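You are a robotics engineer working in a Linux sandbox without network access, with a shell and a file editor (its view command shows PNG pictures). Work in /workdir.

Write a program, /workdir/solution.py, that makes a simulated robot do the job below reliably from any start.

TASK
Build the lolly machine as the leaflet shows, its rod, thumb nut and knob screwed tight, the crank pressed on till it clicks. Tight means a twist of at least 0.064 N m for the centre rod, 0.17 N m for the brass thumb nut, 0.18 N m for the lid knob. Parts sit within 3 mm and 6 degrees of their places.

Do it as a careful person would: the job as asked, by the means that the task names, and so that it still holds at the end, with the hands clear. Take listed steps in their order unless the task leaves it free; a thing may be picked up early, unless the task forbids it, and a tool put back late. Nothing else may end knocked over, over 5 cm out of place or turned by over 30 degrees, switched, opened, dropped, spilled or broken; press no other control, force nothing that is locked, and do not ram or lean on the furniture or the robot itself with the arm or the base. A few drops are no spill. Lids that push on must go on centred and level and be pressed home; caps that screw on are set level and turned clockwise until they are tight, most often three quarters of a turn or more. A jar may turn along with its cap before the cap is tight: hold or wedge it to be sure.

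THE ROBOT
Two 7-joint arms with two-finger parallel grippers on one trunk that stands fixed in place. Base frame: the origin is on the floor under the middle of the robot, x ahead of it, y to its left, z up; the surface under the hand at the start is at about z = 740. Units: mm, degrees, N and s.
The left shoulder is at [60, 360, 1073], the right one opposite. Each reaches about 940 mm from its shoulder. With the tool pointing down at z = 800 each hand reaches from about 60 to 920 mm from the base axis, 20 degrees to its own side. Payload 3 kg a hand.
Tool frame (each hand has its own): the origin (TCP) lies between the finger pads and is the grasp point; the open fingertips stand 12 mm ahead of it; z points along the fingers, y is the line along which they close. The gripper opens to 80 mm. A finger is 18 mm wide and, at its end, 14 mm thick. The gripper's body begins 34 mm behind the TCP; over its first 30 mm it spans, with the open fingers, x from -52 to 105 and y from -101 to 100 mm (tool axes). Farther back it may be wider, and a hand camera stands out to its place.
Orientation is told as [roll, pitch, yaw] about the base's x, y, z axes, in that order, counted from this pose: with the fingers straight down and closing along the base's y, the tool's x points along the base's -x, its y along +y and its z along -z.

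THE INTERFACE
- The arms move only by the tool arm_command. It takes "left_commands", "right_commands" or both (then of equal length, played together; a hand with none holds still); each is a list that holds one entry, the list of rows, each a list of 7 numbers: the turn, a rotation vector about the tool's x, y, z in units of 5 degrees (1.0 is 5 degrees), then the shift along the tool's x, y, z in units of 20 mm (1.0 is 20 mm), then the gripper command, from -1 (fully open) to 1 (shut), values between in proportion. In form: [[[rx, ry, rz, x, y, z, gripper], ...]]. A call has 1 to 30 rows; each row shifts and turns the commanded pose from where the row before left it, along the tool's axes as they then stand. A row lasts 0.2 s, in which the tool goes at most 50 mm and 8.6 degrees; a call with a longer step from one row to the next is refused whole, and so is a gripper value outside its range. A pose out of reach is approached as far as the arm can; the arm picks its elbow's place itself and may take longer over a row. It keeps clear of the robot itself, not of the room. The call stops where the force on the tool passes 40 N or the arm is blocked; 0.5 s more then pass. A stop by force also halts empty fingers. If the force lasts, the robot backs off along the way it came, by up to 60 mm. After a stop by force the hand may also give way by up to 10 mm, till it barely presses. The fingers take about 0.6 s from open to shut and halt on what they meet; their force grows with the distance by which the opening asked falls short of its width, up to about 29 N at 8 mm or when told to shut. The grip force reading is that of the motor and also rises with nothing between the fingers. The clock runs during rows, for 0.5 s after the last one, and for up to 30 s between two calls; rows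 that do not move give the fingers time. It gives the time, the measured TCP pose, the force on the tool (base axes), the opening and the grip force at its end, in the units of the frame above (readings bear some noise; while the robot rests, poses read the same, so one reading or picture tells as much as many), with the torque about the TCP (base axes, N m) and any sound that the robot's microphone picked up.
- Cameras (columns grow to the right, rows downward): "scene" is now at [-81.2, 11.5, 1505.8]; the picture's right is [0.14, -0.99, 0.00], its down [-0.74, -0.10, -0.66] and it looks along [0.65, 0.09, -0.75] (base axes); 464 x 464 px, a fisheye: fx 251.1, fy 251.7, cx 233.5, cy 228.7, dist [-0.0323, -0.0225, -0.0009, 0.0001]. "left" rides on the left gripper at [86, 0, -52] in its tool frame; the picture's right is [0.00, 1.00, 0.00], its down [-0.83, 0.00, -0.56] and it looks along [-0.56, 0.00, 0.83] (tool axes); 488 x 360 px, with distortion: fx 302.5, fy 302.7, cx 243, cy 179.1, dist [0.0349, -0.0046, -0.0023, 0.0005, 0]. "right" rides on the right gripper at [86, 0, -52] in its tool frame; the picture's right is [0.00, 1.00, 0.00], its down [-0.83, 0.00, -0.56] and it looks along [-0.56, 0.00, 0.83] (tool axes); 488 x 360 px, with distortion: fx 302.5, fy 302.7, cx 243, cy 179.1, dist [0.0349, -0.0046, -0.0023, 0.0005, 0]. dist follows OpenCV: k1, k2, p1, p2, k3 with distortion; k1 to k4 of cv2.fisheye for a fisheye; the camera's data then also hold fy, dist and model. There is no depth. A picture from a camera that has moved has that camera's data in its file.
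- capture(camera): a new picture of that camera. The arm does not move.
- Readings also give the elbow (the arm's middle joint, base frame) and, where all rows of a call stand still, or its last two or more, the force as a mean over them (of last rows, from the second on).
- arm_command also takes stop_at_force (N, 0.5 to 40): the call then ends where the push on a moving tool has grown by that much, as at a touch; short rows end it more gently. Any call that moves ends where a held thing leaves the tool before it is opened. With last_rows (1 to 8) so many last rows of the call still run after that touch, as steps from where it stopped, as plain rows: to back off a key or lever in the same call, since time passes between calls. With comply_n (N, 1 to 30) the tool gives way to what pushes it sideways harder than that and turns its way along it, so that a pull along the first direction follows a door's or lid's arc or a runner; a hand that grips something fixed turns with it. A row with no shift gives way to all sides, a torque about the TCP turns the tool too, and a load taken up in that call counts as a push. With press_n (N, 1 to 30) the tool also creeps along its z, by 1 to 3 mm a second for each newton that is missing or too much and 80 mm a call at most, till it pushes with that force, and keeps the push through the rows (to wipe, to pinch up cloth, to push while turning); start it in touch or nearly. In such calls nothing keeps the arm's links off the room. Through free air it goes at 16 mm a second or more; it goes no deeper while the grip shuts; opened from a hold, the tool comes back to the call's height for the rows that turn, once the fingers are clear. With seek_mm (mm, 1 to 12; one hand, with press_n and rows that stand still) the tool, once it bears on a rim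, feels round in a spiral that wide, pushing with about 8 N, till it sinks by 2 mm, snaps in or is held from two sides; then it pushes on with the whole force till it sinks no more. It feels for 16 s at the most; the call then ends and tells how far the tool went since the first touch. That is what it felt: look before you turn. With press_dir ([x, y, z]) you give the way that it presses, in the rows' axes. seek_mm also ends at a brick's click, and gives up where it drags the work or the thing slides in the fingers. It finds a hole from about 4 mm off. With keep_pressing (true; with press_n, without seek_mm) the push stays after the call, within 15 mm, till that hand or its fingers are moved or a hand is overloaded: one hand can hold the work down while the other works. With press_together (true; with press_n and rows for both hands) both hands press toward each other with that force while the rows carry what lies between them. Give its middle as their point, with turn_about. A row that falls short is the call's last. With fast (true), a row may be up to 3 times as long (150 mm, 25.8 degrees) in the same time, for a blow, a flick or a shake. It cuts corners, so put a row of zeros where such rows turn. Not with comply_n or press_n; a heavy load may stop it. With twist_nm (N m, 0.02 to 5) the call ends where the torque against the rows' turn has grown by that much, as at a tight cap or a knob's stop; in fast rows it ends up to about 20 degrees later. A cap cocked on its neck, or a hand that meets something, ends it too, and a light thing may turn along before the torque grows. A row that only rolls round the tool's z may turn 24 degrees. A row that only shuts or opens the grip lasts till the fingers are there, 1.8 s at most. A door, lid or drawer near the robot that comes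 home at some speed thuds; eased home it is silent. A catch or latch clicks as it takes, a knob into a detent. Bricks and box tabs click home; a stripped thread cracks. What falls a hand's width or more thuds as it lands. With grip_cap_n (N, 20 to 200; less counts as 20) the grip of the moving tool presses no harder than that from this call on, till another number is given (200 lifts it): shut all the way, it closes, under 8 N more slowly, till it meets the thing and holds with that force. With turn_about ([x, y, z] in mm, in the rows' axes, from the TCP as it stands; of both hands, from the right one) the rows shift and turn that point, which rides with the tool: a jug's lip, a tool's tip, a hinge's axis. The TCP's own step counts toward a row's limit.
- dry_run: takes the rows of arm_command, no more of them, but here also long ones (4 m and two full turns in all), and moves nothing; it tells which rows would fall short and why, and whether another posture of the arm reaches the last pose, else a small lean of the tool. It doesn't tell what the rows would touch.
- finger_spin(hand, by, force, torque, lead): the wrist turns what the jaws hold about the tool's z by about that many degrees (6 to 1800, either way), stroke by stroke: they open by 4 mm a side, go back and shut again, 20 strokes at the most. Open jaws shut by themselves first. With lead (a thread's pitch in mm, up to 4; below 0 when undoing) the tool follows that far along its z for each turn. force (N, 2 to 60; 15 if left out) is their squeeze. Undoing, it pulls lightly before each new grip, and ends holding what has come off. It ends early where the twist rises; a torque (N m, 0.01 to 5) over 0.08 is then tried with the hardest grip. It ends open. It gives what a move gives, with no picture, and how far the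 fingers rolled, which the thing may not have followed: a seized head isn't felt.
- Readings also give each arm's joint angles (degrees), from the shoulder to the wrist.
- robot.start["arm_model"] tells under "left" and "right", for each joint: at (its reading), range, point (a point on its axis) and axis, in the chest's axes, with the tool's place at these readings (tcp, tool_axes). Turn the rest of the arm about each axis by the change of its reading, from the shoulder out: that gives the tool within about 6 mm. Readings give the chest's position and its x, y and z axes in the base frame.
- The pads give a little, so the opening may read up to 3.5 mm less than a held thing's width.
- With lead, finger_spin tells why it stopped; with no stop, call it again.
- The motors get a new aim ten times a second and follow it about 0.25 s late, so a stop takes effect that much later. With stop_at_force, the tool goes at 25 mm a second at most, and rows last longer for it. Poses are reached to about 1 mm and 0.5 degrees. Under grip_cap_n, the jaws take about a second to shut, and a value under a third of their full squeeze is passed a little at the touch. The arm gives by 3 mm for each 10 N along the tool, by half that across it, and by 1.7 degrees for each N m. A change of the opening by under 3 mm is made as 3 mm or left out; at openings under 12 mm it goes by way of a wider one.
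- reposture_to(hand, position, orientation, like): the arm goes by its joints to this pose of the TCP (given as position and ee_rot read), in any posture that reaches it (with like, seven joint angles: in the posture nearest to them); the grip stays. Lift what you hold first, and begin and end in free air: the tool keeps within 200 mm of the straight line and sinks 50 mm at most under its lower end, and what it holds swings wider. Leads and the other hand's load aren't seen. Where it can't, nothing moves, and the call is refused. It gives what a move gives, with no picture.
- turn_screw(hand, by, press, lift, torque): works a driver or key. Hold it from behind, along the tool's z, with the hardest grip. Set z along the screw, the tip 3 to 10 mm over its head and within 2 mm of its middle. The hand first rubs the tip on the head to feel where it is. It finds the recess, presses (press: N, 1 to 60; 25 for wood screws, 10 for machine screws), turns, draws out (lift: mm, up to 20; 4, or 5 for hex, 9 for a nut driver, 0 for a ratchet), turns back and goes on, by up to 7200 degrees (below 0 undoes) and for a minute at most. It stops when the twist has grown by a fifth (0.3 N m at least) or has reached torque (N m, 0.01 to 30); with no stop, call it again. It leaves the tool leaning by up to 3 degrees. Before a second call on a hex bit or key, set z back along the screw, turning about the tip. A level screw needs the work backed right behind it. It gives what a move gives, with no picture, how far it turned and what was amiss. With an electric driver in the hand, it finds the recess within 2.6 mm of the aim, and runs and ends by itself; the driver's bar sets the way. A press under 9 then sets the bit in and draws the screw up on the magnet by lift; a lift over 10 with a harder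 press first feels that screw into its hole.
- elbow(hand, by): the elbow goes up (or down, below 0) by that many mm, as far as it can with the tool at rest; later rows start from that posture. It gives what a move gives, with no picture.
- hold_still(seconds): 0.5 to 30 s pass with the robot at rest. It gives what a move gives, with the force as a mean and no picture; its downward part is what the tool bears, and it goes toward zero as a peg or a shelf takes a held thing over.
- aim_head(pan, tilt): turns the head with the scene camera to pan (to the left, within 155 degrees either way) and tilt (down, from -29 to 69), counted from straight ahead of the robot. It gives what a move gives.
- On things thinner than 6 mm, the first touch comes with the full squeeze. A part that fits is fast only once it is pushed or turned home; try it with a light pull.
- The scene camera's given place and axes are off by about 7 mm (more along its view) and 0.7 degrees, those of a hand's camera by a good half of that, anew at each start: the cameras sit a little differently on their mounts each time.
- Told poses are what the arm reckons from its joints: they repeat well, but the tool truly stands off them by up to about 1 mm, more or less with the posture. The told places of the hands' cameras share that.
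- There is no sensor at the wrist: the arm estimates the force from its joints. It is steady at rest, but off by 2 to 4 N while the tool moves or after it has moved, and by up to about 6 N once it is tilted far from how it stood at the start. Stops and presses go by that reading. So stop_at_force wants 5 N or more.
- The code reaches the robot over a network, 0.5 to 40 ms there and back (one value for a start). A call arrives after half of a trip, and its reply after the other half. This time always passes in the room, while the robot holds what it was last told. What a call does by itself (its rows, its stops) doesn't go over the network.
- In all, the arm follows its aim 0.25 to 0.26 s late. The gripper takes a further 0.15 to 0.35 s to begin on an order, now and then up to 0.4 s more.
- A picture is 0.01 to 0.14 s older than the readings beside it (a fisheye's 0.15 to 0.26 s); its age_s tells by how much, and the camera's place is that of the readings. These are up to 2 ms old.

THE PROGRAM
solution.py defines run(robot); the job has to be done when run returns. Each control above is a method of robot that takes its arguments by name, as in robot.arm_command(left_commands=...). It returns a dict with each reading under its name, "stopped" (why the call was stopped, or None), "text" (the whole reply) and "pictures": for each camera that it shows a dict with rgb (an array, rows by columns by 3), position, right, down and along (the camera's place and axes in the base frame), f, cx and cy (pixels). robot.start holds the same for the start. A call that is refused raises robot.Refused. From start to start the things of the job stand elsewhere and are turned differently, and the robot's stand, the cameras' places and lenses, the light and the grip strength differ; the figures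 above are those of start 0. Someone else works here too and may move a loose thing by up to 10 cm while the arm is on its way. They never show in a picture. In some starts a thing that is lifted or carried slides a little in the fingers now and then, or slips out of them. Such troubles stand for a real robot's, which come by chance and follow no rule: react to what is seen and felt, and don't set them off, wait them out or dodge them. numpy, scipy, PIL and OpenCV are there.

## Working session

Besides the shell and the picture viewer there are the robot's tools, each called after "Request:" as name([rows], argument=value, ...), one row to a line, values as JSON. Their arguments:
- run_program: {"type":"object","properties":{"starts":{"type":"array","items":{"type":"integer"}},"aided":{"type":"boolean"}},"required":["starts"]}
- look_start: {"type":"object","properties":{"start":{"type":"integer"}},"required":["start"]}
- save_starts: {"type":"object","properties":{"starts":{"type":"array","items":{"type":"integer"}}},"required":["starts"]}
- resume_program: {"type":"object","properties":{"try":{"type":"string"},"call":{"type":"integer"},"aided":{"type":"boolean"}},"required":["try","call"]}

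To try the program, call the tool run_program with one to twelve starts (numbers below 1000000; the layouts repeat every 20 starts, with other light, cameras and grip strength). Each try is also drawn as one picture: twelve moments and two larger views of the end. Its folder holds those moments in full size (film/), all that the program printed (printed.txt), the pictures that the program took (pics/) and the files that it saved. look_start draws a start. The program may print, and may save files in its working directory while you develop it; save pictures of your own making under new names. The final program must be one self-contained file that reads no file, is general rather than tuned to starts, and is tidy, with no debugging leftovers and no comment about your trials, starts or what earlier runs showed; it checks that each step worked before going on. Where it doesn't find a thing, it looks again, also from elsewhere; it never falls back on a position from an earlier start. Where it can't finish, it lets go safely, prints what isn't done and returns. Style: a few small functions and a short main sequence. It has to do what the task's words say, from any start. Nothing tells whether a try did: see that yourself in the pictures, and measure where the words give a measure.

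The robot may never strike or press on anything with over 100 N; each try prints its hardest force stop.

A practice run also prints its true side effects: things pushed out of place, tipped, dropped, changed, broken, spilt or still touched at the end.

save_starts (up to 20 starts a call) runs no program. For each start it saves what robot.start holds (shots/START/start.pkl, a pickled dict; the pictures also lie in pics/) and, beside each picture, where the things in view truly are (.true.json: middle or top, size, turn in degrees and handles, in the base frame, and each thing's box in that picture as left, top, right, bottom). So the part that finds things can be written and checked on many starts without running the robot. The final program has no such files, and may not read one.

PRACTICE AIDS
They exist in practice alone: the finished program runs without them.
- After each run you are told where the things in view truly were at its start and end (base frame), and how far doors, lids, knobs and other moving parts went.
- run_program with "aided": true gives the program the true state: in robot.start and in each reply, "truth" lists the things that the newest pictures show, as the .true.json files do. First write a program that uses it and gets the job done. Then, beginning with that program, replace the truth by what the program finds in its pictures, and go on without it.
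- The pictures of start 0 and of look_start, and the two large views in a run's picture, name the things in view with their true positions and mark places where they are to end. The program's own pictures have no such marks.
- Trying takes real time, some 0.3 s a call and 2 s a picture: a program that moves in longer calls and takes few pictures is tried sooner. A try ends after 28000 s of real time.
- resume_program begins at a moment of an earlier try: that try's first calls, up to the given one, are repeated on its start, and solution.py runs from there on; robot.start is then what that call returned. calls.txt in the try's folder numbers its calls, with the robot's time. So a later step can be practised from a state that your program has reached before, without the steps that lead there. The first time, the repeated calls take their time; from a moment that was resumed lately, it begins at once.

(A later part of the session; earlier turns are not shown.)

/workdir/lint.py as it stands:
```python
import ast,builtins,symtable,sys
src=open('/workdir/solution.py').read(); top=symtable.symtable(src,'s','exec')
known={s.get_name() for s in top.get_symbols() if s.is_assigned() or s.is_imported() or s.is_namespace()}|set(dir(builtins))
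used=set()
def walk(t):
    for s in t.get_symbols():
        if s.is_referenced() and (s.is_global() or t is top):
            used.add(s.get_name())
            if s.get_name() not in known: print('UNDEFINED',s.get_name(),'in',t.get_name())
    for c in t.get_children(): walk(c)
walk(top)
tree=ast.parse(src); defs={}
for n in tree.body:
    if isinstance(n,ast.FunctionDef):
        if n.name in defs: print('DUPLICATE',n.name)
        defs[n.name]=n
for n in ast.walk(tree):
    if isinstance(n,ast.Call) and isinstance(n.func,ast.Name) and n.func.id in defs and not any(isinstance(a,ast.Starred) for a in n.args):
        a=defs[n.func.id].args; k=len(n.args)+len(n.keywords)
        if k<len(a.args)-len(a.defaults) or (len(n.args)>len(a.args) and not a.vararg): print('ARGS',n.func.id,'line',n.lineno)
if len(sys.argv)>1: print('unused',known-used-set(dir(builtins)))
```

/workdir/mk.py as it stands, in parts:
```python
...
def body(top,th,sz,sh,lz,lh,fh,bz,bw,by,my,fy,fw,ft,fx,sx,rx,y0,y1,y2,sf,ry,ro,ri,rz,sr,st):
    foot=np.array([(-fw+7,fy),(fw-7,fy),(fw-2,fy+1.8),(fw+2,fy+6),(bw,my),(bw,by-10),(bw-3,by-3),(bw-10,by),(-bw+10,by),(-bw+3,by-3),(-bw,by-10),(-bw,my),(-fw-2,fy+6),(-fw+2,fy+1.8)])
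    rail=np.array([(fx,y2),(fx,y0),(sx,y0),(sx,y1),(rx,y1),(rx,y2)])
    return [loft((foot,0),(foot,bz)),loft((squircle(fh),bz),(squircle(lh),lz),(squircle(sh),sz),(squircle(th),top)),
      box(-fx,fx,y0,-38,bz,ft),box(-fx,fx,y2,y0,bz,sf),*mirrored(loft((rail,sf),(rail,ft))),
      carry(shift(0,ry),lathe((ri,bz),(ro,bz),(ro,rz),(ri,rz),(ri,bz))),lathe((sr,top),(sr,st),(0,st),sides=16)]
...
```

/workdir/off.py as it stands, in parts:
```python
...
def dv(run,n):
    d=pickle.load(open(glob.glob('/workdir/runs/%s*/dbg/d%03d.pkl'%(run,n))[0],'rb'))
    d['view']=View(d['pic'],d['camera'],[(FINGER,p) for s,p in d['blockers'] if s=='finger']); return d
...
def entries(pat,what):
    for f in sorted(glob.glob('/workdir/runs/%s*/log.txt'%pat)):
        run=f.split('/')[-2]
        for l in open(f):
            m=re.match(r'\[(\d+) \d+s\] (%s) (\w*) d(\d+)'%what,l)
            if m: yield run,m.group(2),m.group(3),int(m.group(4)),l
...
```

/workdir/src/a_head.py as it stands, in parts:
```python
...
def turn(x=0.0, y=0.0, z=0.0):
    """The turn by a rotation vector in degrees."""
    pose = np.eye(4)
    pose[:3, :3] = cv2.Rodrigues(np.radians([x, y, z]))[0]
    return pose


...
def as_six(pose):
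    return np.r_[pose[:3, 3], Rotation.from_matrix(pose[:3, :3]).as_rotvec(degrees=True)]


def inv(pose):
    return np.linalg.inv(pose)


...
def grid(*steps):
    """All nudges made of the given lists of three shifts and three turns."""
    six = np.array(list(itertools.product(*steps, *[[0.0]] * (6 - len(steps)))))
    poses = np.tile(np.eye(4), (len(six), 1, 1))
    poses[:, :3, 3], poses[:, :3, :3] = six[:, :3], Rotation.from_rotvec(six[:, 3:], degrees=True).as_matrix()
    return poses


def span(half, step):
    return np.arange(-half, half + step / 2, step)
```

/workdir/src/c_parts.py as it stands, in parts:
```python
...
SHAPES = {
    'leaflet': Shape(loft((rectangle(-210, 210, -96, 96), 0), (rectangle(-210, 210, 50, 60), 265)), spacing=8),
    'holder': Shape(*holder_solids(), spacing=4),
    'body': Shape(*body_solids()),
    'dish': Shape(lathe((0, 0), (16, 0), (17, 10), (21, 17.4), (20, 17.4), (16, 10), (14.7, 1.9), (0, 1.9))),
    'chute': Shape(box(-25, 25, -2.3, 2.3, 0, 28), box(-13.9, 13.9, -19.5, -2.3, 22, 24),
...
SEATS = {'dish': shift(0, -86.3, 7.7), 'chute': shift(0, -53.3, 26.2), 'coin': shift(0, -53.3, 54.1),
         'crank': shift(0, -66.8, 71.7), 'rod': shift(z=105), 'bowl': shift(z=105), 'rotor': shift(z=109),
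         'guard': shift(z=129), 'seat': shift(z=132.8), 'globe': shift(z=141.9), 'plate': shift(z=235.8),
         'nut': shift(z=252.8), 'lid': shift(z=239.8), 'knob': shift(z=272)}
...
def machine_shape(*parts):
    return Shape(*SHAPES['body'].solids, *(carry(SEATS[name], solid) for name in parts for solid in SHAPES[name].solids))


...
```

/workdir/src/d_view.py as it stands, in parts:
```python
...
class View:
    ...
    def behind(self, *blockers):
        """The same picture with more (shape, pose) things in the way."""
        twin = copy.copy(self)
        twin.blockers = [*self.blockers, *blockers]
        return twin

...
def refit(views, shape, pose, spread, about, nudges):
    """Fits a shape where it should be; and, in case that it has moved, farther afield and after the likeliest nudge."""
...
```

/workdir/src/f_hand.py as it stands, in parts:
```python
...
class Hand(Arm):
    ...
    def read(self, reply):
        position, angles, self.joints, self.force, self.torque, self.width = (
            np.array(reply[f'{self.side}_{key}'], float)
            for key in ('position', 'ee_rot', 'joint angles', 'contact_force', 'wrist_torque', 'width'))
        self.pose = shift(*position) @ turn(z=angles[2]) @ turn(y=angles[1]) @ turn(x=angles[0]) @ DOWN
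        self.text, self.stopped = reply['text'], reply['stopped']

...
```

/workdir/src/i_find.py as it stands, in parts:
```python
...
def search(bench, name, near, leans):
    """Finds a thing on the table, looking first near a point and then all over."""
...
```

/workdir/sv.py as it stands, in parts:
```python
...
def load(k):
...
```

```bash
cd /workdir && grep -h ' closer ' runs/047_start{189,193}/log.txt | awk '!s[$1]++' | grep -v -e holder -e body | cut -d' ' -f1,4- | cut -c1-110 | awk '$4>0.3' | head -20; cat > tmp/v7.py <<'EOF'
import glob,re,collections,numpy as np
rows=[]
for f in sorted(glob.glob('runs/04[2-7]*/log.txt')):
    prev=''
    for l in open(f):
        m=re.search(r'^\[(\d+).*\] load (\w+) (d\d+) \[(.*)\] (\S+) (\S+) (\S+) ?(SLID)?',l)
        if m and 'gripped' not in prev:
            six=np.array(m.group(4).split(),float); k,s=float(m.group(5)),float(m.group(6))
            rows.append((f.split('/')[1][:3]+f.split('/')[1][-4:],m.group(1),m.group(2),m.group(3),six,k,s,bool(m.group(8))))
        if '>' not in l: prev=l
print(len(rows))
c=collections.Counter((r[2],'S' if r[7] else 'amb' if r[6]>1.25*r[5] else 'ok') for r in rows)
for n in dict.fromkeys(r[2] for r in rows): print(n,[c[n,k] for k in('ok','amb','S')],end='; ')
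print()
for r in rows:
    if r[7] and (np.linalg.norm(r[4][:3])>2.5 or np.linalg.norm(r[4][3:])>4): print(*r[:4],r[4].round(1),*r[5:7])
EOF
python3 - < tmp/v7.py | cut -c1-400 | head -50
```

```text
[428 guard d067 0.6 0.81 [0. 0. 1.] [607.96 284.08 748.21]
[715 seat d133 0.36 -0.18 [0. 1. 0.] [552.89 -21.66 773.86]
[776 seat d147 0.37 -0.16 [0. 1. 0.] [299.55 471.66 773.87]
[893 seat d175 0.4 0.29 [ 0.07  0.97 -0.22] [309.69 382.66 778.4 ]
[926 seat d181 0.46 -0.38 [0. 1. 0.] [293.09 239.6  773.87]
[1130 seat d219 0.35 -0.33 [0. 1. 0.] [297.34 470.45 773.87]
[66 knob d002 0.42 0.44 [0. 0. 1.] [ 673.89 -107.92  750.47]
[86 globe d006 0.4 0.35 [0. 0. 1.] [ 670.03 -297.48  790.52]
1073
body [12, 8, 23]; dish [116, 12, 2]; coin [102, 9, 3]; globe [51, 4, 3]; nut [53, 2, 3]; knob [38, 18, 5]; plate [46, 1, 3]; chute [86, 9, 1]; crank [73, 20, 6]; rod [128, 4, 0]; bowl [58, 2, 0]; rotor [40, 1, 1]; guard [50, 0, 1]; seat [43, 0, 1]; lid [29, 3, 3]; 
042t128 85 body d008 [ 0.  -0.1 -0.7  0.2 -1.8  4.1] 0.36 0.64
042t128 172 dish d019 [-0.7 -0.1  0.1  0.6 -5.7  0.1] 0.24 0.52
042t129 95 body d010 [ -0.1  -0.2  -1.1   0.8  -1.1 -15.1] 0.14 0.58
042t129 575 plate d104 [-2.5  0.2  2.1 -0.2 -0.8 -0.9] 0.26 0.6
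042t131 64 body d004 [ 0.2  0.  -1.  -0.4  1.9  4.1] 0.39 0.68
042t132 825 plate d127 [ 1.7  0.2  0.2 -0.8  5.1 -0. ] 0.34 0.64
042t133 88 body d008 [ 0.2  0.1 -1.3  0.1  1.7 -4.6] 0.4 0.68
042t133 964 nut d170 [ 6.   0.3  3.   0.8 -1.3  0.1] 0.16 0.61
042t134 84 body d008 [-0.2 -0.1 -1.1  0.2 -2.   4.4] 0.33 0.62
042t134 169 dish d019 [ 0.  -0.   0.4 -0.1 -6.6 -0. ] 0.22 0.49
042t137 1086 nut d183 [ 0.7  0.  -5.1 -0.6 -0.7  0. ] 0.22 0.73
042t141 123 body d015 [ 0.2  0.1 -0.6 -0.7  2.7  4. ] 0.35 0.57
043t140 68 body d004 [-0.3  0.  -0.1 -0.2 -1.9 -4.5] 0.27 0.59
043t143 69 body d004 [-0.3  0.1 -0.1 -0.1 -1.9 -3.9] 0.35 0.64
043t144 213 coin d033 [ 1.   0.  -5.5  0.2  1.1  0.2] 0.34 0.62
043t144 809 knob d139 [ 0.9 -0.1 -0.2 -0.1 -6.9 -6. ] 0.29 0.47
043t146 84 body d008 [-0.2  0.1 -0.1 -0.6 -1.8 -4.4] 0.31 0.59
043t146 322 crank d051 [ 2.9  0.1 -0.9 -0.7  2.8  0.2] 0.41 0.63
043t148 90 body d008 [ 0.  -0.2 -0.6  0.6  2.  -4.2] 0.29 0.55
043t149 66 body d004 [-0.4 -0.2 -0.8  0.5 -2.4  4.3] 0.22 0.67
043t151 790 knob d126 [ 3.6 -0.1 -2.2 -0.2 -2.8 -0.1] 0.46 0.71
043t154 83 body d008 [ 0.1  0.1 -0.7 -0.4  2.5  3.8] 0.39 0.61
044t150 91 body d009 [-1.1 -0.  -2.7  0.  -5.6  5.2] 0.2 0.71
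046t152 88 body d008 [-0.2  0.1 -0.8 -0.6 -2.4 -4.4] 0.22 0.65
046t152 1064 knob d178 [ 4.5 -0.2 -2.1 -0.2  0.9 -0.2] 0.43 0.67
046t156 433 knob d072 [ 1.2  0.1 -2.2  0.2  6.   0. ] 0.48 0.72
046t157 406 coin d067 [-0.2  0.3  0.4  4.7 -5.4 12.5] 0.15 0.26
046t159 65 body d004 [ 0.  -0.1 -0.8  0.1 -1.8  4. ] 0.36 0.65
046t160 273 body d042 [ 0.3 -0.1 -1.   0.6  2.3 -4.1] 0.29 0.6
046t163 1803 body d340 [-0.5  0.2 -1.  -1.8 -3.3 -2.1] 0.16 0.47
046t163 1969 body d372 [ 0.4 -0.3 -1.5  2.2  3.7 -2.9] 0.26 0.56
046t165 68 body d004 [ 0.4  0.  -0.5 -0.   2.2  4.4] 0.41 0.62
047t180 67 body d004 [-0.4  0.  -0.  -0.3 -1.8 -4.2] 0.31 0.66
047t180 711 plate d111 [-0.3  0.  -2.6 -0.   0.2  0.1] 0.31 0.67
047t186 290 coin d046 [  4.8  -0.3   3.4   1.3 -15.7   0.8] 0.19 0.61
047t186 427 crank d069 [ 3.4 -0.1 -3.5 -0.   7.8 -0.4] 0.37 0.75
047t187 272 crank d040 [ 2.8  0.  -2.2 -0.   1.7  0.2] 0.42 0.77
047t188 322 crank d049 [ 3.  -0.  -1.7 -0.2 -0.7 -0.6] 0.49 0.77
047t191 67 body d004 [-0.2  0.  -0.6 -0.1 -1.9 -3.9] 0.29 0.57
047t193 143 body d019 [-0.1  0.2 -0.2 -0.  -1.5  4.4] 0.27 0.6
047t194 86 body d008 [ 0.1  0.1 -0.3 -0.3  2.1  3.6] 0.43 0.69
047t194 888 knob d148 [ -0.4   0.1 -10.3   0.3   4.2  -0. ] 0.04 0.58
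```

```bash
cd /workdir && sed -n '/^def refit/,$p' src/d_view.py; cat > tmp/v8.py <<'EOF'
exec(open('off.py').read())
K=int(os.environ['K']); out=[]
tilts=grid(span(6,2),span(6,2),(2,5,8),span(15,5),span(15,5))
for i,(run,what,name,n,l) in enumerate([*entries('04[37]','inspect')]):
    if i%2!=K: continue
    d=dv(run,n); items=dict(d['items'][:-1]); body=items['body']; built=[k for k in items if k!='body']
    v=d['view'].behind((machine_shape(*built),body)); seat=body@SEATS[name]; way=seat@turn(x=90*(name=='crank'))
    p,e=refit([v],SHAPES[name],seat,(2,2,2,3,3),way,tilts)
    out.append((run,name,n,float(l.split()[-1]),e,as_six(inv(seat)@p)))
pickle.dump(out,open('tmp/ins%d.pkl'%K,'wb'))
EOF
(K=0 OMP_NUM_THREADS=1 python3 - < tmp/v8.py & K=1 OMP_NUM_THREADS=1 python3 - < tmp/v8.py; wait); cat > tmp/v9.py <<'EOF'
import pickle,numpy as np
np.set_printoptions(suppress=True,precision=1,linewidth=200)
R=sum([pickle.load(open('tmp/ins%d.pkl'%k,'rb')) for k in (0,1)],[])
for n in dict.fromkeys(r[1] for r in R):
    X=[r for r in R if r[1]==n and not(n=='seat' and '189' in r[0])]
    print(n,len(X),'seated min',*sorted(r[3] for r in X)[:3],'ratio max',*sorted(round(r[4]/r[3],2) for r in X)[-3:])
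for r in R:
    if r[1]=='seat' and '189' in r[0]: print(r[2],r[3],round(r[4],2),r[5])
EOF
python3 - < tmp/v9.py | head -26
```

```text
def refit(views, shape, pose, spread, about, nudges):
    """Fits a shape where it should be; and, in case that it has moved, farther afield and after the likeliest nudge."""
    trials = about @ nudges @ inv(about) @ pose
    rough = trials[share([view.edge_match(shape, pose, trials) for view in views]).argmax()]
    fits = [fit(views, shape, start, spread, reaches, about)
            for start, reaches in ((pose, (3, 2, 2)), (pose, (8, 5, 3, 2, 2)), (rough, (5, 3, 2, 2)))]
    return fits[np.argmax([edges - doubt for (_, edges), doubt in zip(fits, (0, 0.02, 0.08))])]


dish 23 seated min 0.44 0.47 0.48 ratio max 1.04 1.04 1.06
coin 22 seated min 0.47 0.49 0.5 ratio max 1.17 1.2 1.27
rod 22 seated min 0.6 0.6 0.62 ratio max 1.04 1.18 1.22
rotor 22 seated min 0.65 0.67 0.69 ratio max 1.01 1.02 1.05
seat 21 seated min 0.69 0.71 0.74 ratio max 1.12 1.13 1.13
plate 23 seated min 0.4 0.42 0.5 ratio max 1.1 1.13 1.15
lid 21 seated min 0.6 0.63 0.69 ratio max 1.23 1.27 1.35
nut 22 seated min 0.38 0.48 0.55 ratio max 1.19 1.2 1.45
knob 22 seated min 0.51 0.55 0.59 ratio max 1.34 1.37 1.4
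chute 23 seated min 0.5 0.53 0.55 ratio max 1.16 1.19 1.29
crank 22 seated min 0.41 0.46 0.51 ratio max 1.31 1.4 1.49
bowl 22 seated min 0.5 0.65 0.65 ratio max 1.06 1.07 1.12
guard 22 seated min 0.47 0.55 0.57 ratio max 1.11 1.12 1.19
globe 21 seated min 0.44 0.49 0.51 ratio max 1.02 1.03 1.04
87 0.31 0.62 [ -6.   -6.7   7.4 -11.8   6.2   0.3]
92 0.2 0.65 [-4.6 -7.8  3.8 -9.5  3.2  0.1]
96 0.21 0.68 [-4.2 -7.8  3.9 -9.4  3.2  0.1]
125 0.3 0.68 [-4.  -8.2  4.5 -9.7  4.1 -0.2]
151 0.17 0.67 [-4.5 -7.9  4.1 -9.6  3.4  0.1]
155 0.22 0.68 [-4.1 -7.9  4.1 -9.5  3.1  0.1]
85 0.38 0.61 [ -6.1  -6.4   7.6 -13.    6.4   0.3]
89 0.36 0.46 [ -2.4  -3.9   7.2 -13.1  -5.8   0.1]
94 0.33 0.7 [-3.7 -8.2  4.1 -9.6  3.7 -0.3]
123 0.18 0.66 [-4.6 -7.8  4.  -9.6  3.3  0.1]
127 0.22 0.68 [-4.2 -7.9  4.2 -9.6  3.1  0.1]
153 0.32 0.66 [-3.7 -8.2  4.  -9.7  3.6 -0.3]
```

```bash
cd /workdir && wc -l src/* && cat ed.py && cat build.sh && cat dev/m1.py && cat src/a_head* src/b_* src/c_*
```

```text
   95 src/a_head.py
  120 src/b_shape.py
  113 src/c_parts.py
  177 src/d_view.py
   82 src/e_arm.py
  119 src/f_hand.py
  155 src/g_bench.py
  168 src/h_locate.py
  148 src/i_find.py
  248 src/j_plan.py
  114 src/k_handle.py
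  303 src/l_build.py
   23 src/z_main.py
 1865 total
def sub(p,a,b):
    import glob
    p=glob.glob('/workdir/src/%s_*.py'%p)[0] if len(p)==1 else p
    s=open(p).read(); assert s.count(a)==1,(p,s.count(a),a); open(p,'w').write(s.replace(a,b))
def redef(p,name,new):
    import glob,re
    p=glob.glob('/workdir/src/%s_*.py'%p)[0] if len(p)==1 else p
    s=open(p).read(); m=re.search(r'^( *)(def|class) %s[(:].*?\n(?=\n+( {0,4})\S|\n*\Z)'%name,s,re.S|re.M); assert m,name
    ind=len(m.group(1)); lines=s[m.start():].split('\n'); k=1
    while k<len(lines) and (not lines[k].strip() or len(lines[k])-len(lines[k].lstrip())>ind): k+=1
    while not lines[k-1].strip(): k-=1
    open(p,'w').write(s[:m.start()]+new.strip('\n')+'\n'+'\n'.join(lines[k:]))
#!/bin/bash
# build.sh dev/eN.py : dev build with harness
cd /workdir; cat src/[a-y]_*.py dev/h.py "$@" > solution.py; python3 -m py_compile solution.py
python3 lint.py
def run(robot):
    bench=begin(robot,STATE)
    try:
        if not STATE or 'survey' in STATE: persist(bench,place_body,'body'); tell(bench,'body'); save(bench,'body')
        for name in SEATS:
            if name not in bench.built: persist(bench,install,name); tell(bench,'body',name); save(bench,name)
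        for h in bench.hands: bench.park(h)
        say('DONE')
    except Exception as t:
        import traceback
        say('FAILED',t if isinstance(t,(Trouble,Stuck)) else traceback.format_exc()); save(bench,'trouble')
        for h in bench.hands: snap(h)
        bench.hands[0].robot.capture(camera='scene'); tell(bench,[n for n in SEATS if n not in bench.built][0])
    robot.aim_head(pan=120,tilt=-20)
STATE=None
"""Builds the lolly machine with two arms.

Poses are 4x4 matrices in the base frame, in mm. Parts are found by colour, then measured by fitting the
edges of their models to hand-camera pictures: on the table before each grip, in the fingers before each
insertion, and in the machine afterwards.
"""
import collections
import contextlib
import copy
import functools
import itertools

import cv2
import numpy as np
from scipy.spatial import ConvexHull
from scipy.spatial.transform import Rotation, Slerp

TABLE = 740.0
UP = np.array([0.0, 0.0, 1.0])
DOWN = np.diag([-1.0, 1.0, -1.0, 1.0])


# ---------------------------------------------------------------- poses

def unit(v):
    return v / np.maximum(np.linalg.norm(v, axis=-1, keepdims=True), 1e-9)


def shift(x=0.0, y=0.0, z=0.0):
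    pose = np.eye(4)
    pose[:3, 3] = x, y, z
    return pose


def turn(x=0.0, y=0.0, z=0.0):
    """The turn by a rotation vector in degrees."""
    pose = np.eye(4)
    pose[:3, :3] = cv2.Rodrigues(np.radians([x, y, z]))[0]
    return pose


def nudge(six):
    return shift(*six[:3]) @ turn(*six[3:])


def as_six(pose):
    return np.r_[pose[:3, 3], Rotation.from_matrix(pose[:3, :3]).as_rotvec(degrees=True)]


def inv(pose):
    return np.linalg.inv(pose)


def carry(pose, points):
    return np.asarray(points, float) @ pose[:3, :3].T + pose[:3, 3]


def yaw_of(pose):
    return np.degrees(np.arctan2(pose[1, 0], pose[0, 0]))


def wrap(angle):
    return (angle + 180) % 360 - 180


def on_table(x, y, yaw=0.0):
    return shift(x, y, TABLE) @ turn(z=yaw)


def tool(x=0.0, y=0.0, z=0.0, yaw=0.0, tilt=0.0):
    """A tool pose. At yaw 0 the camera is on the -x side; a positive tilt brings it up over the fingers."""
    return shift(x, y, z) @ turn(z=yaw) @ turn(y=tilt) @ DOWN


def between(poses, marks, wanted):
    """Interpolates poses that stand at rising marks."""
    poses = np.array(poses)
    result = np.tile(np.eye(4), (len(wanted), 1, 1))
    result[:, :3, :3] = Slerp(marks, Rotation.from_matrix(poses[:, :3, :3]))(np.minimum(wanted, marks[-1])).as_matrix()
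    result[:, :3, 3] = np.transpose([np.interp(wanted, marks, column) for column in poses[:, :3, 3].T])
    return result


def grid(*steps):
    """All nudges made of the given lists of three shifts and three turns."""
    six = np.array(list(itertools.product(*steps, *[[0.0]] * (6 - len(steps)))))
    poses = np.tile(np.eye(4), (len(six), 1, 1))
    poses[:, :3, 3], poses[:, :3, :3] = six[:, :3], Rotation.from_rotvec(six[:, 3:], degrees=True).as_matrix()
    return poses


def span(half, step):
    return np.arange(-half, half + step / 2, step)


# ---------------------------------------------------------------- solid models

def lathe(*profile, sides=36):
    """A solid of revolution, as rings of vertices; the (radius, height) profile runs counter-clockwise."""
    angles = (np.arange(sides) + 0.5) * 2 * np.pi / sides
    return np.array([np.c_[r * np.cos(angles), r * np.sin(angles), np.full(sides, z)] for r, z in profile])


def loft(*levels):
    """A solid through (outline, height) levels, from the bottom up; outlines run counter-clockwise."""
    rings = [np.c_[outline, np.full(len(outline), z)] for outline, z in levels]
    bottom, top = (np.broadcast_to(0.8 * ring[0] + 0.2 * ring.mean(0), ring.shape) for ring in (rings[0], rings[-1]))
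    return np.array([bottom, *rings, top])


def rectangle(x0, x1, y0, y1):
    return np.array([(x0, y0), (x1, y0), (x1, y1), (x0, y1)], float)


def box(x0, x1, y0, y1, z0, z1):
    return loft((rectangle(x0, x1, y0, y1), z0), (rectangle(x0, x1, y0, y1), z1))


def squircle(half, power=4.0, sides=40):
    angles = (np.arange(sides) + 0.5) * 2 * np.pi / sides
    rays = np.c_[np.cos(angles), np.sin(angles)]
    return half * rays / (np.abs(rays) ** power).sum(1, keepdims=True) ** (1 / power)


def mirrored(solid):
    return [solid, solid[:, ::-1] * (-1, 1, 1)]


class Shape:
    """A union of solids: its triangles, and points along its edges with the normals of both faces."""

    def __init__(self, *solids, rounding=0.0, spacing=2.0, dark=False):
        self.solids, self.dark, edges, triangles = solids, dark, [], []
        for rings in solids:
            following = np.roll(rings, -1, 1)
            a, b, c, d = rings[:-1], following[:-1], following[1:], rings[1:]
            normal = unit(np.cross(c - a, d - b))
            first = 0 if np.allclose(rings[0], rings[-1]) else 1
            edges += [np.stack([a, b, normal, np.roll(normal, 1, 0)], -2)[first:].reshape(-1, 4, 3),
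                      np.stack([a, d, normal, np.roll(normal, 1, 1)], -2).reshape(-1, 4, 3)]
            triangles += [np.stack(corners, -2).reshape(-1, 3, 3) for corners in ((a, b, c), (a, c, d))]
        edges, triangles = np.concatenate(edges), np.concatenate(triangles)
        area = np.linalg.norm(np.cross(triangles[:, 1] - triangles[:, 0], triangles[:, 2] - triangles[:, 0]), axis=1)
        self.triangles = triangles[area > 1e-6]
        length = np.linalg.norm(edges[:, 1] - edges[:, 0], axis=1)
        flat = (edges[:, 2] * edges[:, 3]).sum(1)
        count = np.where((length > 1e-6) & (flat < 0.9999), np.maximum(np.round(length / spacing), 1), 0).astype(int)
        which = np.repeat(np.arange(len(edges)), count)
        along = (np.arange(len(which)) - np.repeat(np.cumsum(count) - count, count) + 0.5) / count[which]
        run = edges[which, 1] - edges[which, 0]
        self.points, self.tangents = edges[which, 0] + run * along[:, None], unit(run)
        self.normals, self.sharp, self.rounding = edges[which, 2:], flat[which] < 0.88, rounding
        self.corners = self.normals.sum(1) / np.maximum(1 + flat[which, None], 0.5)
        vertices = self.triangles.reshape(-1, 3)
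        self.hull = vertices[ConvexHull(vertices).vertices]
        self.middle = (self.points.min(0) + self.points.max(0)) / 2
        self.radius = np.linalg.norm(self.points - self.middle, axis=1).max()

    def scatter(self, count, up=None):
        """Points strewn over the surface, or over the faces that are turned up."""
        a, b, c = np.moveaxis(self.triangles, 1, 0)
        normals, random = np.cross(b - a, c - a), np.random.default_rng(0)
        area = np.linalg.norm(normals, axis=1) * (1 if up is None else np.maximum(unit(normals) @ up, 0) ** 2)
        return (random.dirichlet((1, 1, 1), (count, 1)) @ random.choice(self.triangles, count, p=area / area.sum()))[:, 0]

    def spread_points(self):
        """A few points that cover the shape evenly."""
        chosen = self.points[:1]
        for _ in range(int(8 + self.radius / 3)):
            chosen = np.r_[chosen, [self.points[np.linalg.norm(self.points[:, None] - chosen, axis=2).min(1).argmax()]]]
        return chosen

    def outline(self, pose):
        """The creases and contours that face the origin: their points, tangents, and points just off them."""
        sight = unit(inv(pose)[:3, 3] - self.points)
        facing = np.einsum('nij,nj->ni', self.normals, sight) > 0.02
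        contour = facing[:, 0] != facing[:, 1]
        seen = contour | (facing[:, 0] & self.sharp)
        points, tangents, corners = self.points[seen], self.tangents[seen], self.corners[seen]
        aside = unit(np.cross(sight[seen], tangents))
        jut = (corners * aside).sum(1, keepdims=True) * contour[seen, None]
        return points - self.rounding * (jut - np.sign(jut)) * aside, tangents, points + 0.2 * corners


def hidden(points, blockers):
    """Which points lie behind one of the (shape, pose) blockers, seen from the origin."""
    result, directions = np.zeros(len(points), bool), unit(points)
    for shape, pose in blockers:
        near = ~result & (np.linalg.norm(np.cross(directions, carry(pose, shape.middle)), axis=1) < shape.radius + 1)
        if near.any():
            a, b, c = np.moveaxis(carry(pose, shape.triangles), 1, 0).astype(np.float32)
            normal = np.cross(b - a, c - a)
            depth = (normal * a).sum(1)
            a, b, c, normal, depth = (v[depth < 0] for v in (a, b, c, normal, depth))
            rays = points[near].astype(np.float32)
            covered = rays @ normal.T < depth
            for p, q in ((a, b), (b, c), (c, a)):
                covered &= rays @ np.cross(p, q).T <= 0
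            result[near] = covered.any(1)
    return result


class Wire:
    """Straight edges that hide nothing and show from any side."""
    middle, radius, dark = np.zeros(3), -1.0, False

    def __init__(self, *lines):
        self.points = np.concatenate([np.linspace(a, b, 12) for a, b in lines])
        self.tangents = np.repeat(unit(np.diff(lines, axis=1))[:, 0], 12, 0)

    def outline(self, _pose):
        return self.points, self.tangents, self.points


# ---------------------------------------------------------------- the kit
# Each part has its own frame as it sits in the machine: z up from its underside, the front toward -y.

def ring(*profile):
    return lathe(*profile, profile[0])


def forward(solid, height=0.0):
    """Lays a solid of revolution so that its axis points to the front."""
    return carry(shift(z=height) @ turn(x=90), solid)


def body_solids():
    half = [(23, -111), (28, -109), (32.3, -105), (57.3, -50.5), (57.3, 47.5), (54.3, 54.5), (47.3, 57.5)]
    foot = np.array(half + [(-x, y) for x, y in half[::-1]])
    rail = np.array([(29.8, -59.2), (29.8, -50.5), (25.8, -50.5), (25.8, -56.3), (21, -56.3), (21, -59.2)])
    return [loft((foot, 0), (foot, 7.7)),
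            loft((squircle(51), 7.7), (squircle(43.2), 24.5), (squircle(39.8), 93), (squircle(33), 105)),
            box(-29.8, 29.8, -50.5, -38, 7.7, 81.8), box(-29.8, 29.8, -59.2, -50.5, 7.7, 26.5),
            *mirrored(loft((rail, 26.5), (rail, 81.8))),
            carry(shift(y=-86.3), ring((17.3, 7.7), (19.8, 7.7), (19.8, 13.4), (17.3, 13.4))),
            lathe((2.9, 105), (2.9, 116.4), (0, 116.4), sides=16)]


def globe_profile():
    angles = np.linspace(-1, 1, 13) * np.arccos(0.6)
    return [(30, 0), *zip(50 * np.cos(angles), 50 + 50 * np.sin(angles)), (30, 100), (27.1, 100), (27.1, 91)]


def holder_solids():
    slot = [box(-29.8, 29.8, 5, 12.8, 7, 28), *mirrored(box(25.9, 29.8, -4.5, 5, 7, 28))]
    return [box(-120, 70, -24.8, 24.8, 0, 7.3), box(70, 120, -30, 30, 0, 35),
            *(solid + (x, 0, 0) for x in (-80, 10) for solid in slot)]


SHAPES = {
    'leaflet': Shape(loft((rectangle(-210, 210, -96, 96), 0), (rectangle(-210, 210, 50, 60), 265)), spacing=8),
    'holder': Shape(*holder_solids(), spacing=4),
    'body': Shape(*body_solids()),
    'dish': Shape(lathe((0, 0), (16, 0), (17, 10), (21, 17.4), (20, 17.4), (16, 10), (14.7, 1.9), (0, 1.9))),
    'chute': Shape(box(-25, 25, -2.3, 2.3, 0, 28), box(-13.9, 13.9, -19.5, -2.3, 22, 24),
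                   *mirrored(box(11, 13.9, -19.5, -2.3, 5.6, 22)), rounding=0.5),
    'coin': Shape(box(-25, 25, -2.5, 2.5, 0, 46),
                  forward(lathe((14, 2.5), (14, 13.5), (4, 13.5), (4, 20.9), (0, 20.9)), 18), rounding=0.5),
    'crank': Shape(box(-19.4, 19.4, -22, -10.4, -4.5, 4.5),
                   forward(lathe((4, 10.4), (4, 0), (8.1, 0), (8.1, 10.4), (0, 10.4))), rounding=1.6),
    'rod': Shape(lathe((0, 0), (6, 0), (6, 126), (3.7, 126), (3.7, 184), (0, 184), sides=20)),
    'bowl': Shape(ring((6.6, 0), (32.4, 0), (32.4, 32.5), (29, 32.5), (29, 4), (6.6, 4))),
    'rotor': Shape(ring((6.6, 0), (27.4, 0), (27.4, 10), (10.9, 10), (10.9, 20), (6.6, 20))),
    'guard': Shape(ring((6.6, 0), (27.4, 0), (27.4, 2.6), (10.9, 2.6), (10.9, 16.8), (6.6, 16.8))),
    'seat': Shape(ring((25.3, 0), (28.5, 0), (28.5, 5.5), (34, 5.5), (34, 15.5), (30.7, 15.5), (30.7, 9.2), (25.3, 9.2)), dark=True),
    'globe': Shape(lathe(*globe_profile())),
    'plate': Shape(ring((4.8, 0), (25.5, 0), (25.5, 6.2), (29.9, 6.2), (29.9, 8.9), (10.9, 8.9), (10.9, 16.9), (4.8, 16.9))),
    'nut': Shape(ring((4.2, 0), (11.7, 0), (11.7, 14.2), (4.2, 14.2))),
    'lid': Shape(ring((4.8, 0), (34, 0), (34, 11), (33.2, 16.5), (31, 21.3), (25, 26.2), (15, 30.1), (4.8, 32.2))),
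    'knob': Shape(lathe((0, 0), (9.6, 0), (9.6, 6), (13.9, 6), (13.9, 18.9), (11.8, 21), (0, 21)), spacing=1, dark=True),
}
BARE, RED, BLUE, YELLOW, BLACK, WOOD, GREY, UNSEEN = range(8)
COLOURS = dict.fromkeys(SHAPES, GREY) | {'holder': WOOD, 'body': RED, 'bowl': RED, 'lid': RED, 'guard': BLUE, 'coin': YELLOW,
                                         'rotor': YELLOW, 'nut': YELLOW, 'seat': BLACK, 'knob': BLACK}
FINGER = Shape(box(-9.3, 9.6, -0.2, 15.5, -6.8, 10.5),
               loft(*[(rectangle(-11.5, 11.5, 10, 29), z) for z in (-37, -22)], (rectangle(-9.5, 9.5, 7, 17), -6)), spacing=20)


def pad_edges(width):
    """The straight edges of both finger pads, in the tool frame."""
    lines = np.array([((9, 1.5, 9.4), (9, 8, 9.4)), ((9, 9.35, 8.4), (9, 9.43, -4.6)),
                      ((7.5, 7.97, -6.13), (-6, 7.97, -6.13)), ((-7.56, 1.5, -6.13), (-7.56, 7, -6.13))]) + (0, width / 2, 0)
    return Wire(*lines, *lines * (1, -1, 1))


SEATS = {'dish': shift(0, -86.3, 7.7), 'chute': shift(0, -53.3, 26.2), 'coin': shift(0, -53.3, 54.1),
         'crank': shift(0, -66.8, 71.7), 'rod': shift(z=105), 'bowl': shift(z=105), 'rotor': shift(z=109),
         'guard': shift(z=129), 'seat': shift(z=132.8), 'globe': shift(z=141.9), 'plate': shift(z=235.8),
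         'nut': shift(z=252.8), 'lid': shift(z=239.8), 'knob': shift(z=272)}
SLOTS = {'coin': shift(10, 2.2, 7.6) @ turn(x=2), 'rod': shift(95, 0, 6)}
REVERSIBLE = ('crank', 'globe', 'nut')
KEYED = ('leaflet', 'holder', 'body', 'chute', 'coin', 'crank')

# The tool's pose in the part's frame, the width between the pads, how much wider they come down, and how their
# shutting turns the part.
Grip = collections.namedtuple('Grip', 'pose width play skew', defaults=[12, np.eye(4)])

# How a part may be held to fit it. At the globe seat the inner finger has to come down over the ledge, not beside it.
GRIPS = {
    'dish': [Grip(tool(z=19, yaw=90, tilt=-22), 42)],
    'chute': [Grip(tool(0, 0, *pose), 50) for pose in ((27, 90, 0), (27, 90, 14), (28.5, -90, 20))],
    'coin': [Grip(tool(z=46.5), 5), *(Grip(tool(0, 0, 42, yaw, tilt), 50) for yaw, tilt in ((90, 20), (-90, 0)))],
    'crank': [Grip(tool(0, -16.5, 0, yaw, tilt) @ shift(z=-9), 40) for yaw, tilt in ((90, 0), (-90, 20))],
    'rod': [Grip(tool(z=166), 7.5)],
    'bowl': [Grip(tool(0, y, 28, tilt=45) @ shift(z=-5), 3.5) for y in (-30.2, 30.2)],
    'rotor': [Grip(tool(z=24, tilt=45) @ shift(z=-3), 22)],
    'guard': [Grip(tool(z=17, tilt=45) @ shift(z=-3), 22)],
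    'seat': [Grip(tool(0, y, 22.7, tilt=45) @ shift(z=-3), 3, 6) for y in (-32.2, 32.2)],
    'globe': [Grip(tool(z=102, tilt=tilt) @ shift(z=-3), 60) for tilt in (40, -40)],
    'plate': [Grip(tool(z=z, tilt=tilt), 22) for z, tilt in ((22.5, 0), (24.5, -25), (24.5, 25))],
    'nut': [Grip(tool(z=14.5), 23)],
    'lid': [Grip(tool(z=z, tilt=tilt), 68) for z, tilt in ((15, 0), (16.5, -15), (16.5, 15))],
    'knob': [Grip(tool(z=17), 28)],
}


@functools.cache
def machine_shape(*parts):
    return Shape(*SHAPES['body'].solids, *(carry(SEATS[name], solid) for name in parts for solid in SHAPES[name].solids))


# The room that the larger things take, as boxes (x, y, half width, half depth, top, its slope) in their frames.
BOXES = {'body': [(0, -4, 58, 62, 8), (0, -76, 48, 10, 8), (0, -98, 38, 13, 14), (0, 0, 45, 45, 117), (0, -52, 30, 8, 82)],
         'holder': [(0, 0, 120, 25, 8), (95, 0, 25, 30, 35), (-35, 4, 75, 9, 28)],
         'leaflet': [(0, -30, 214, 156, 135, 61), (0, 73, 214, 27, 268)]}
```

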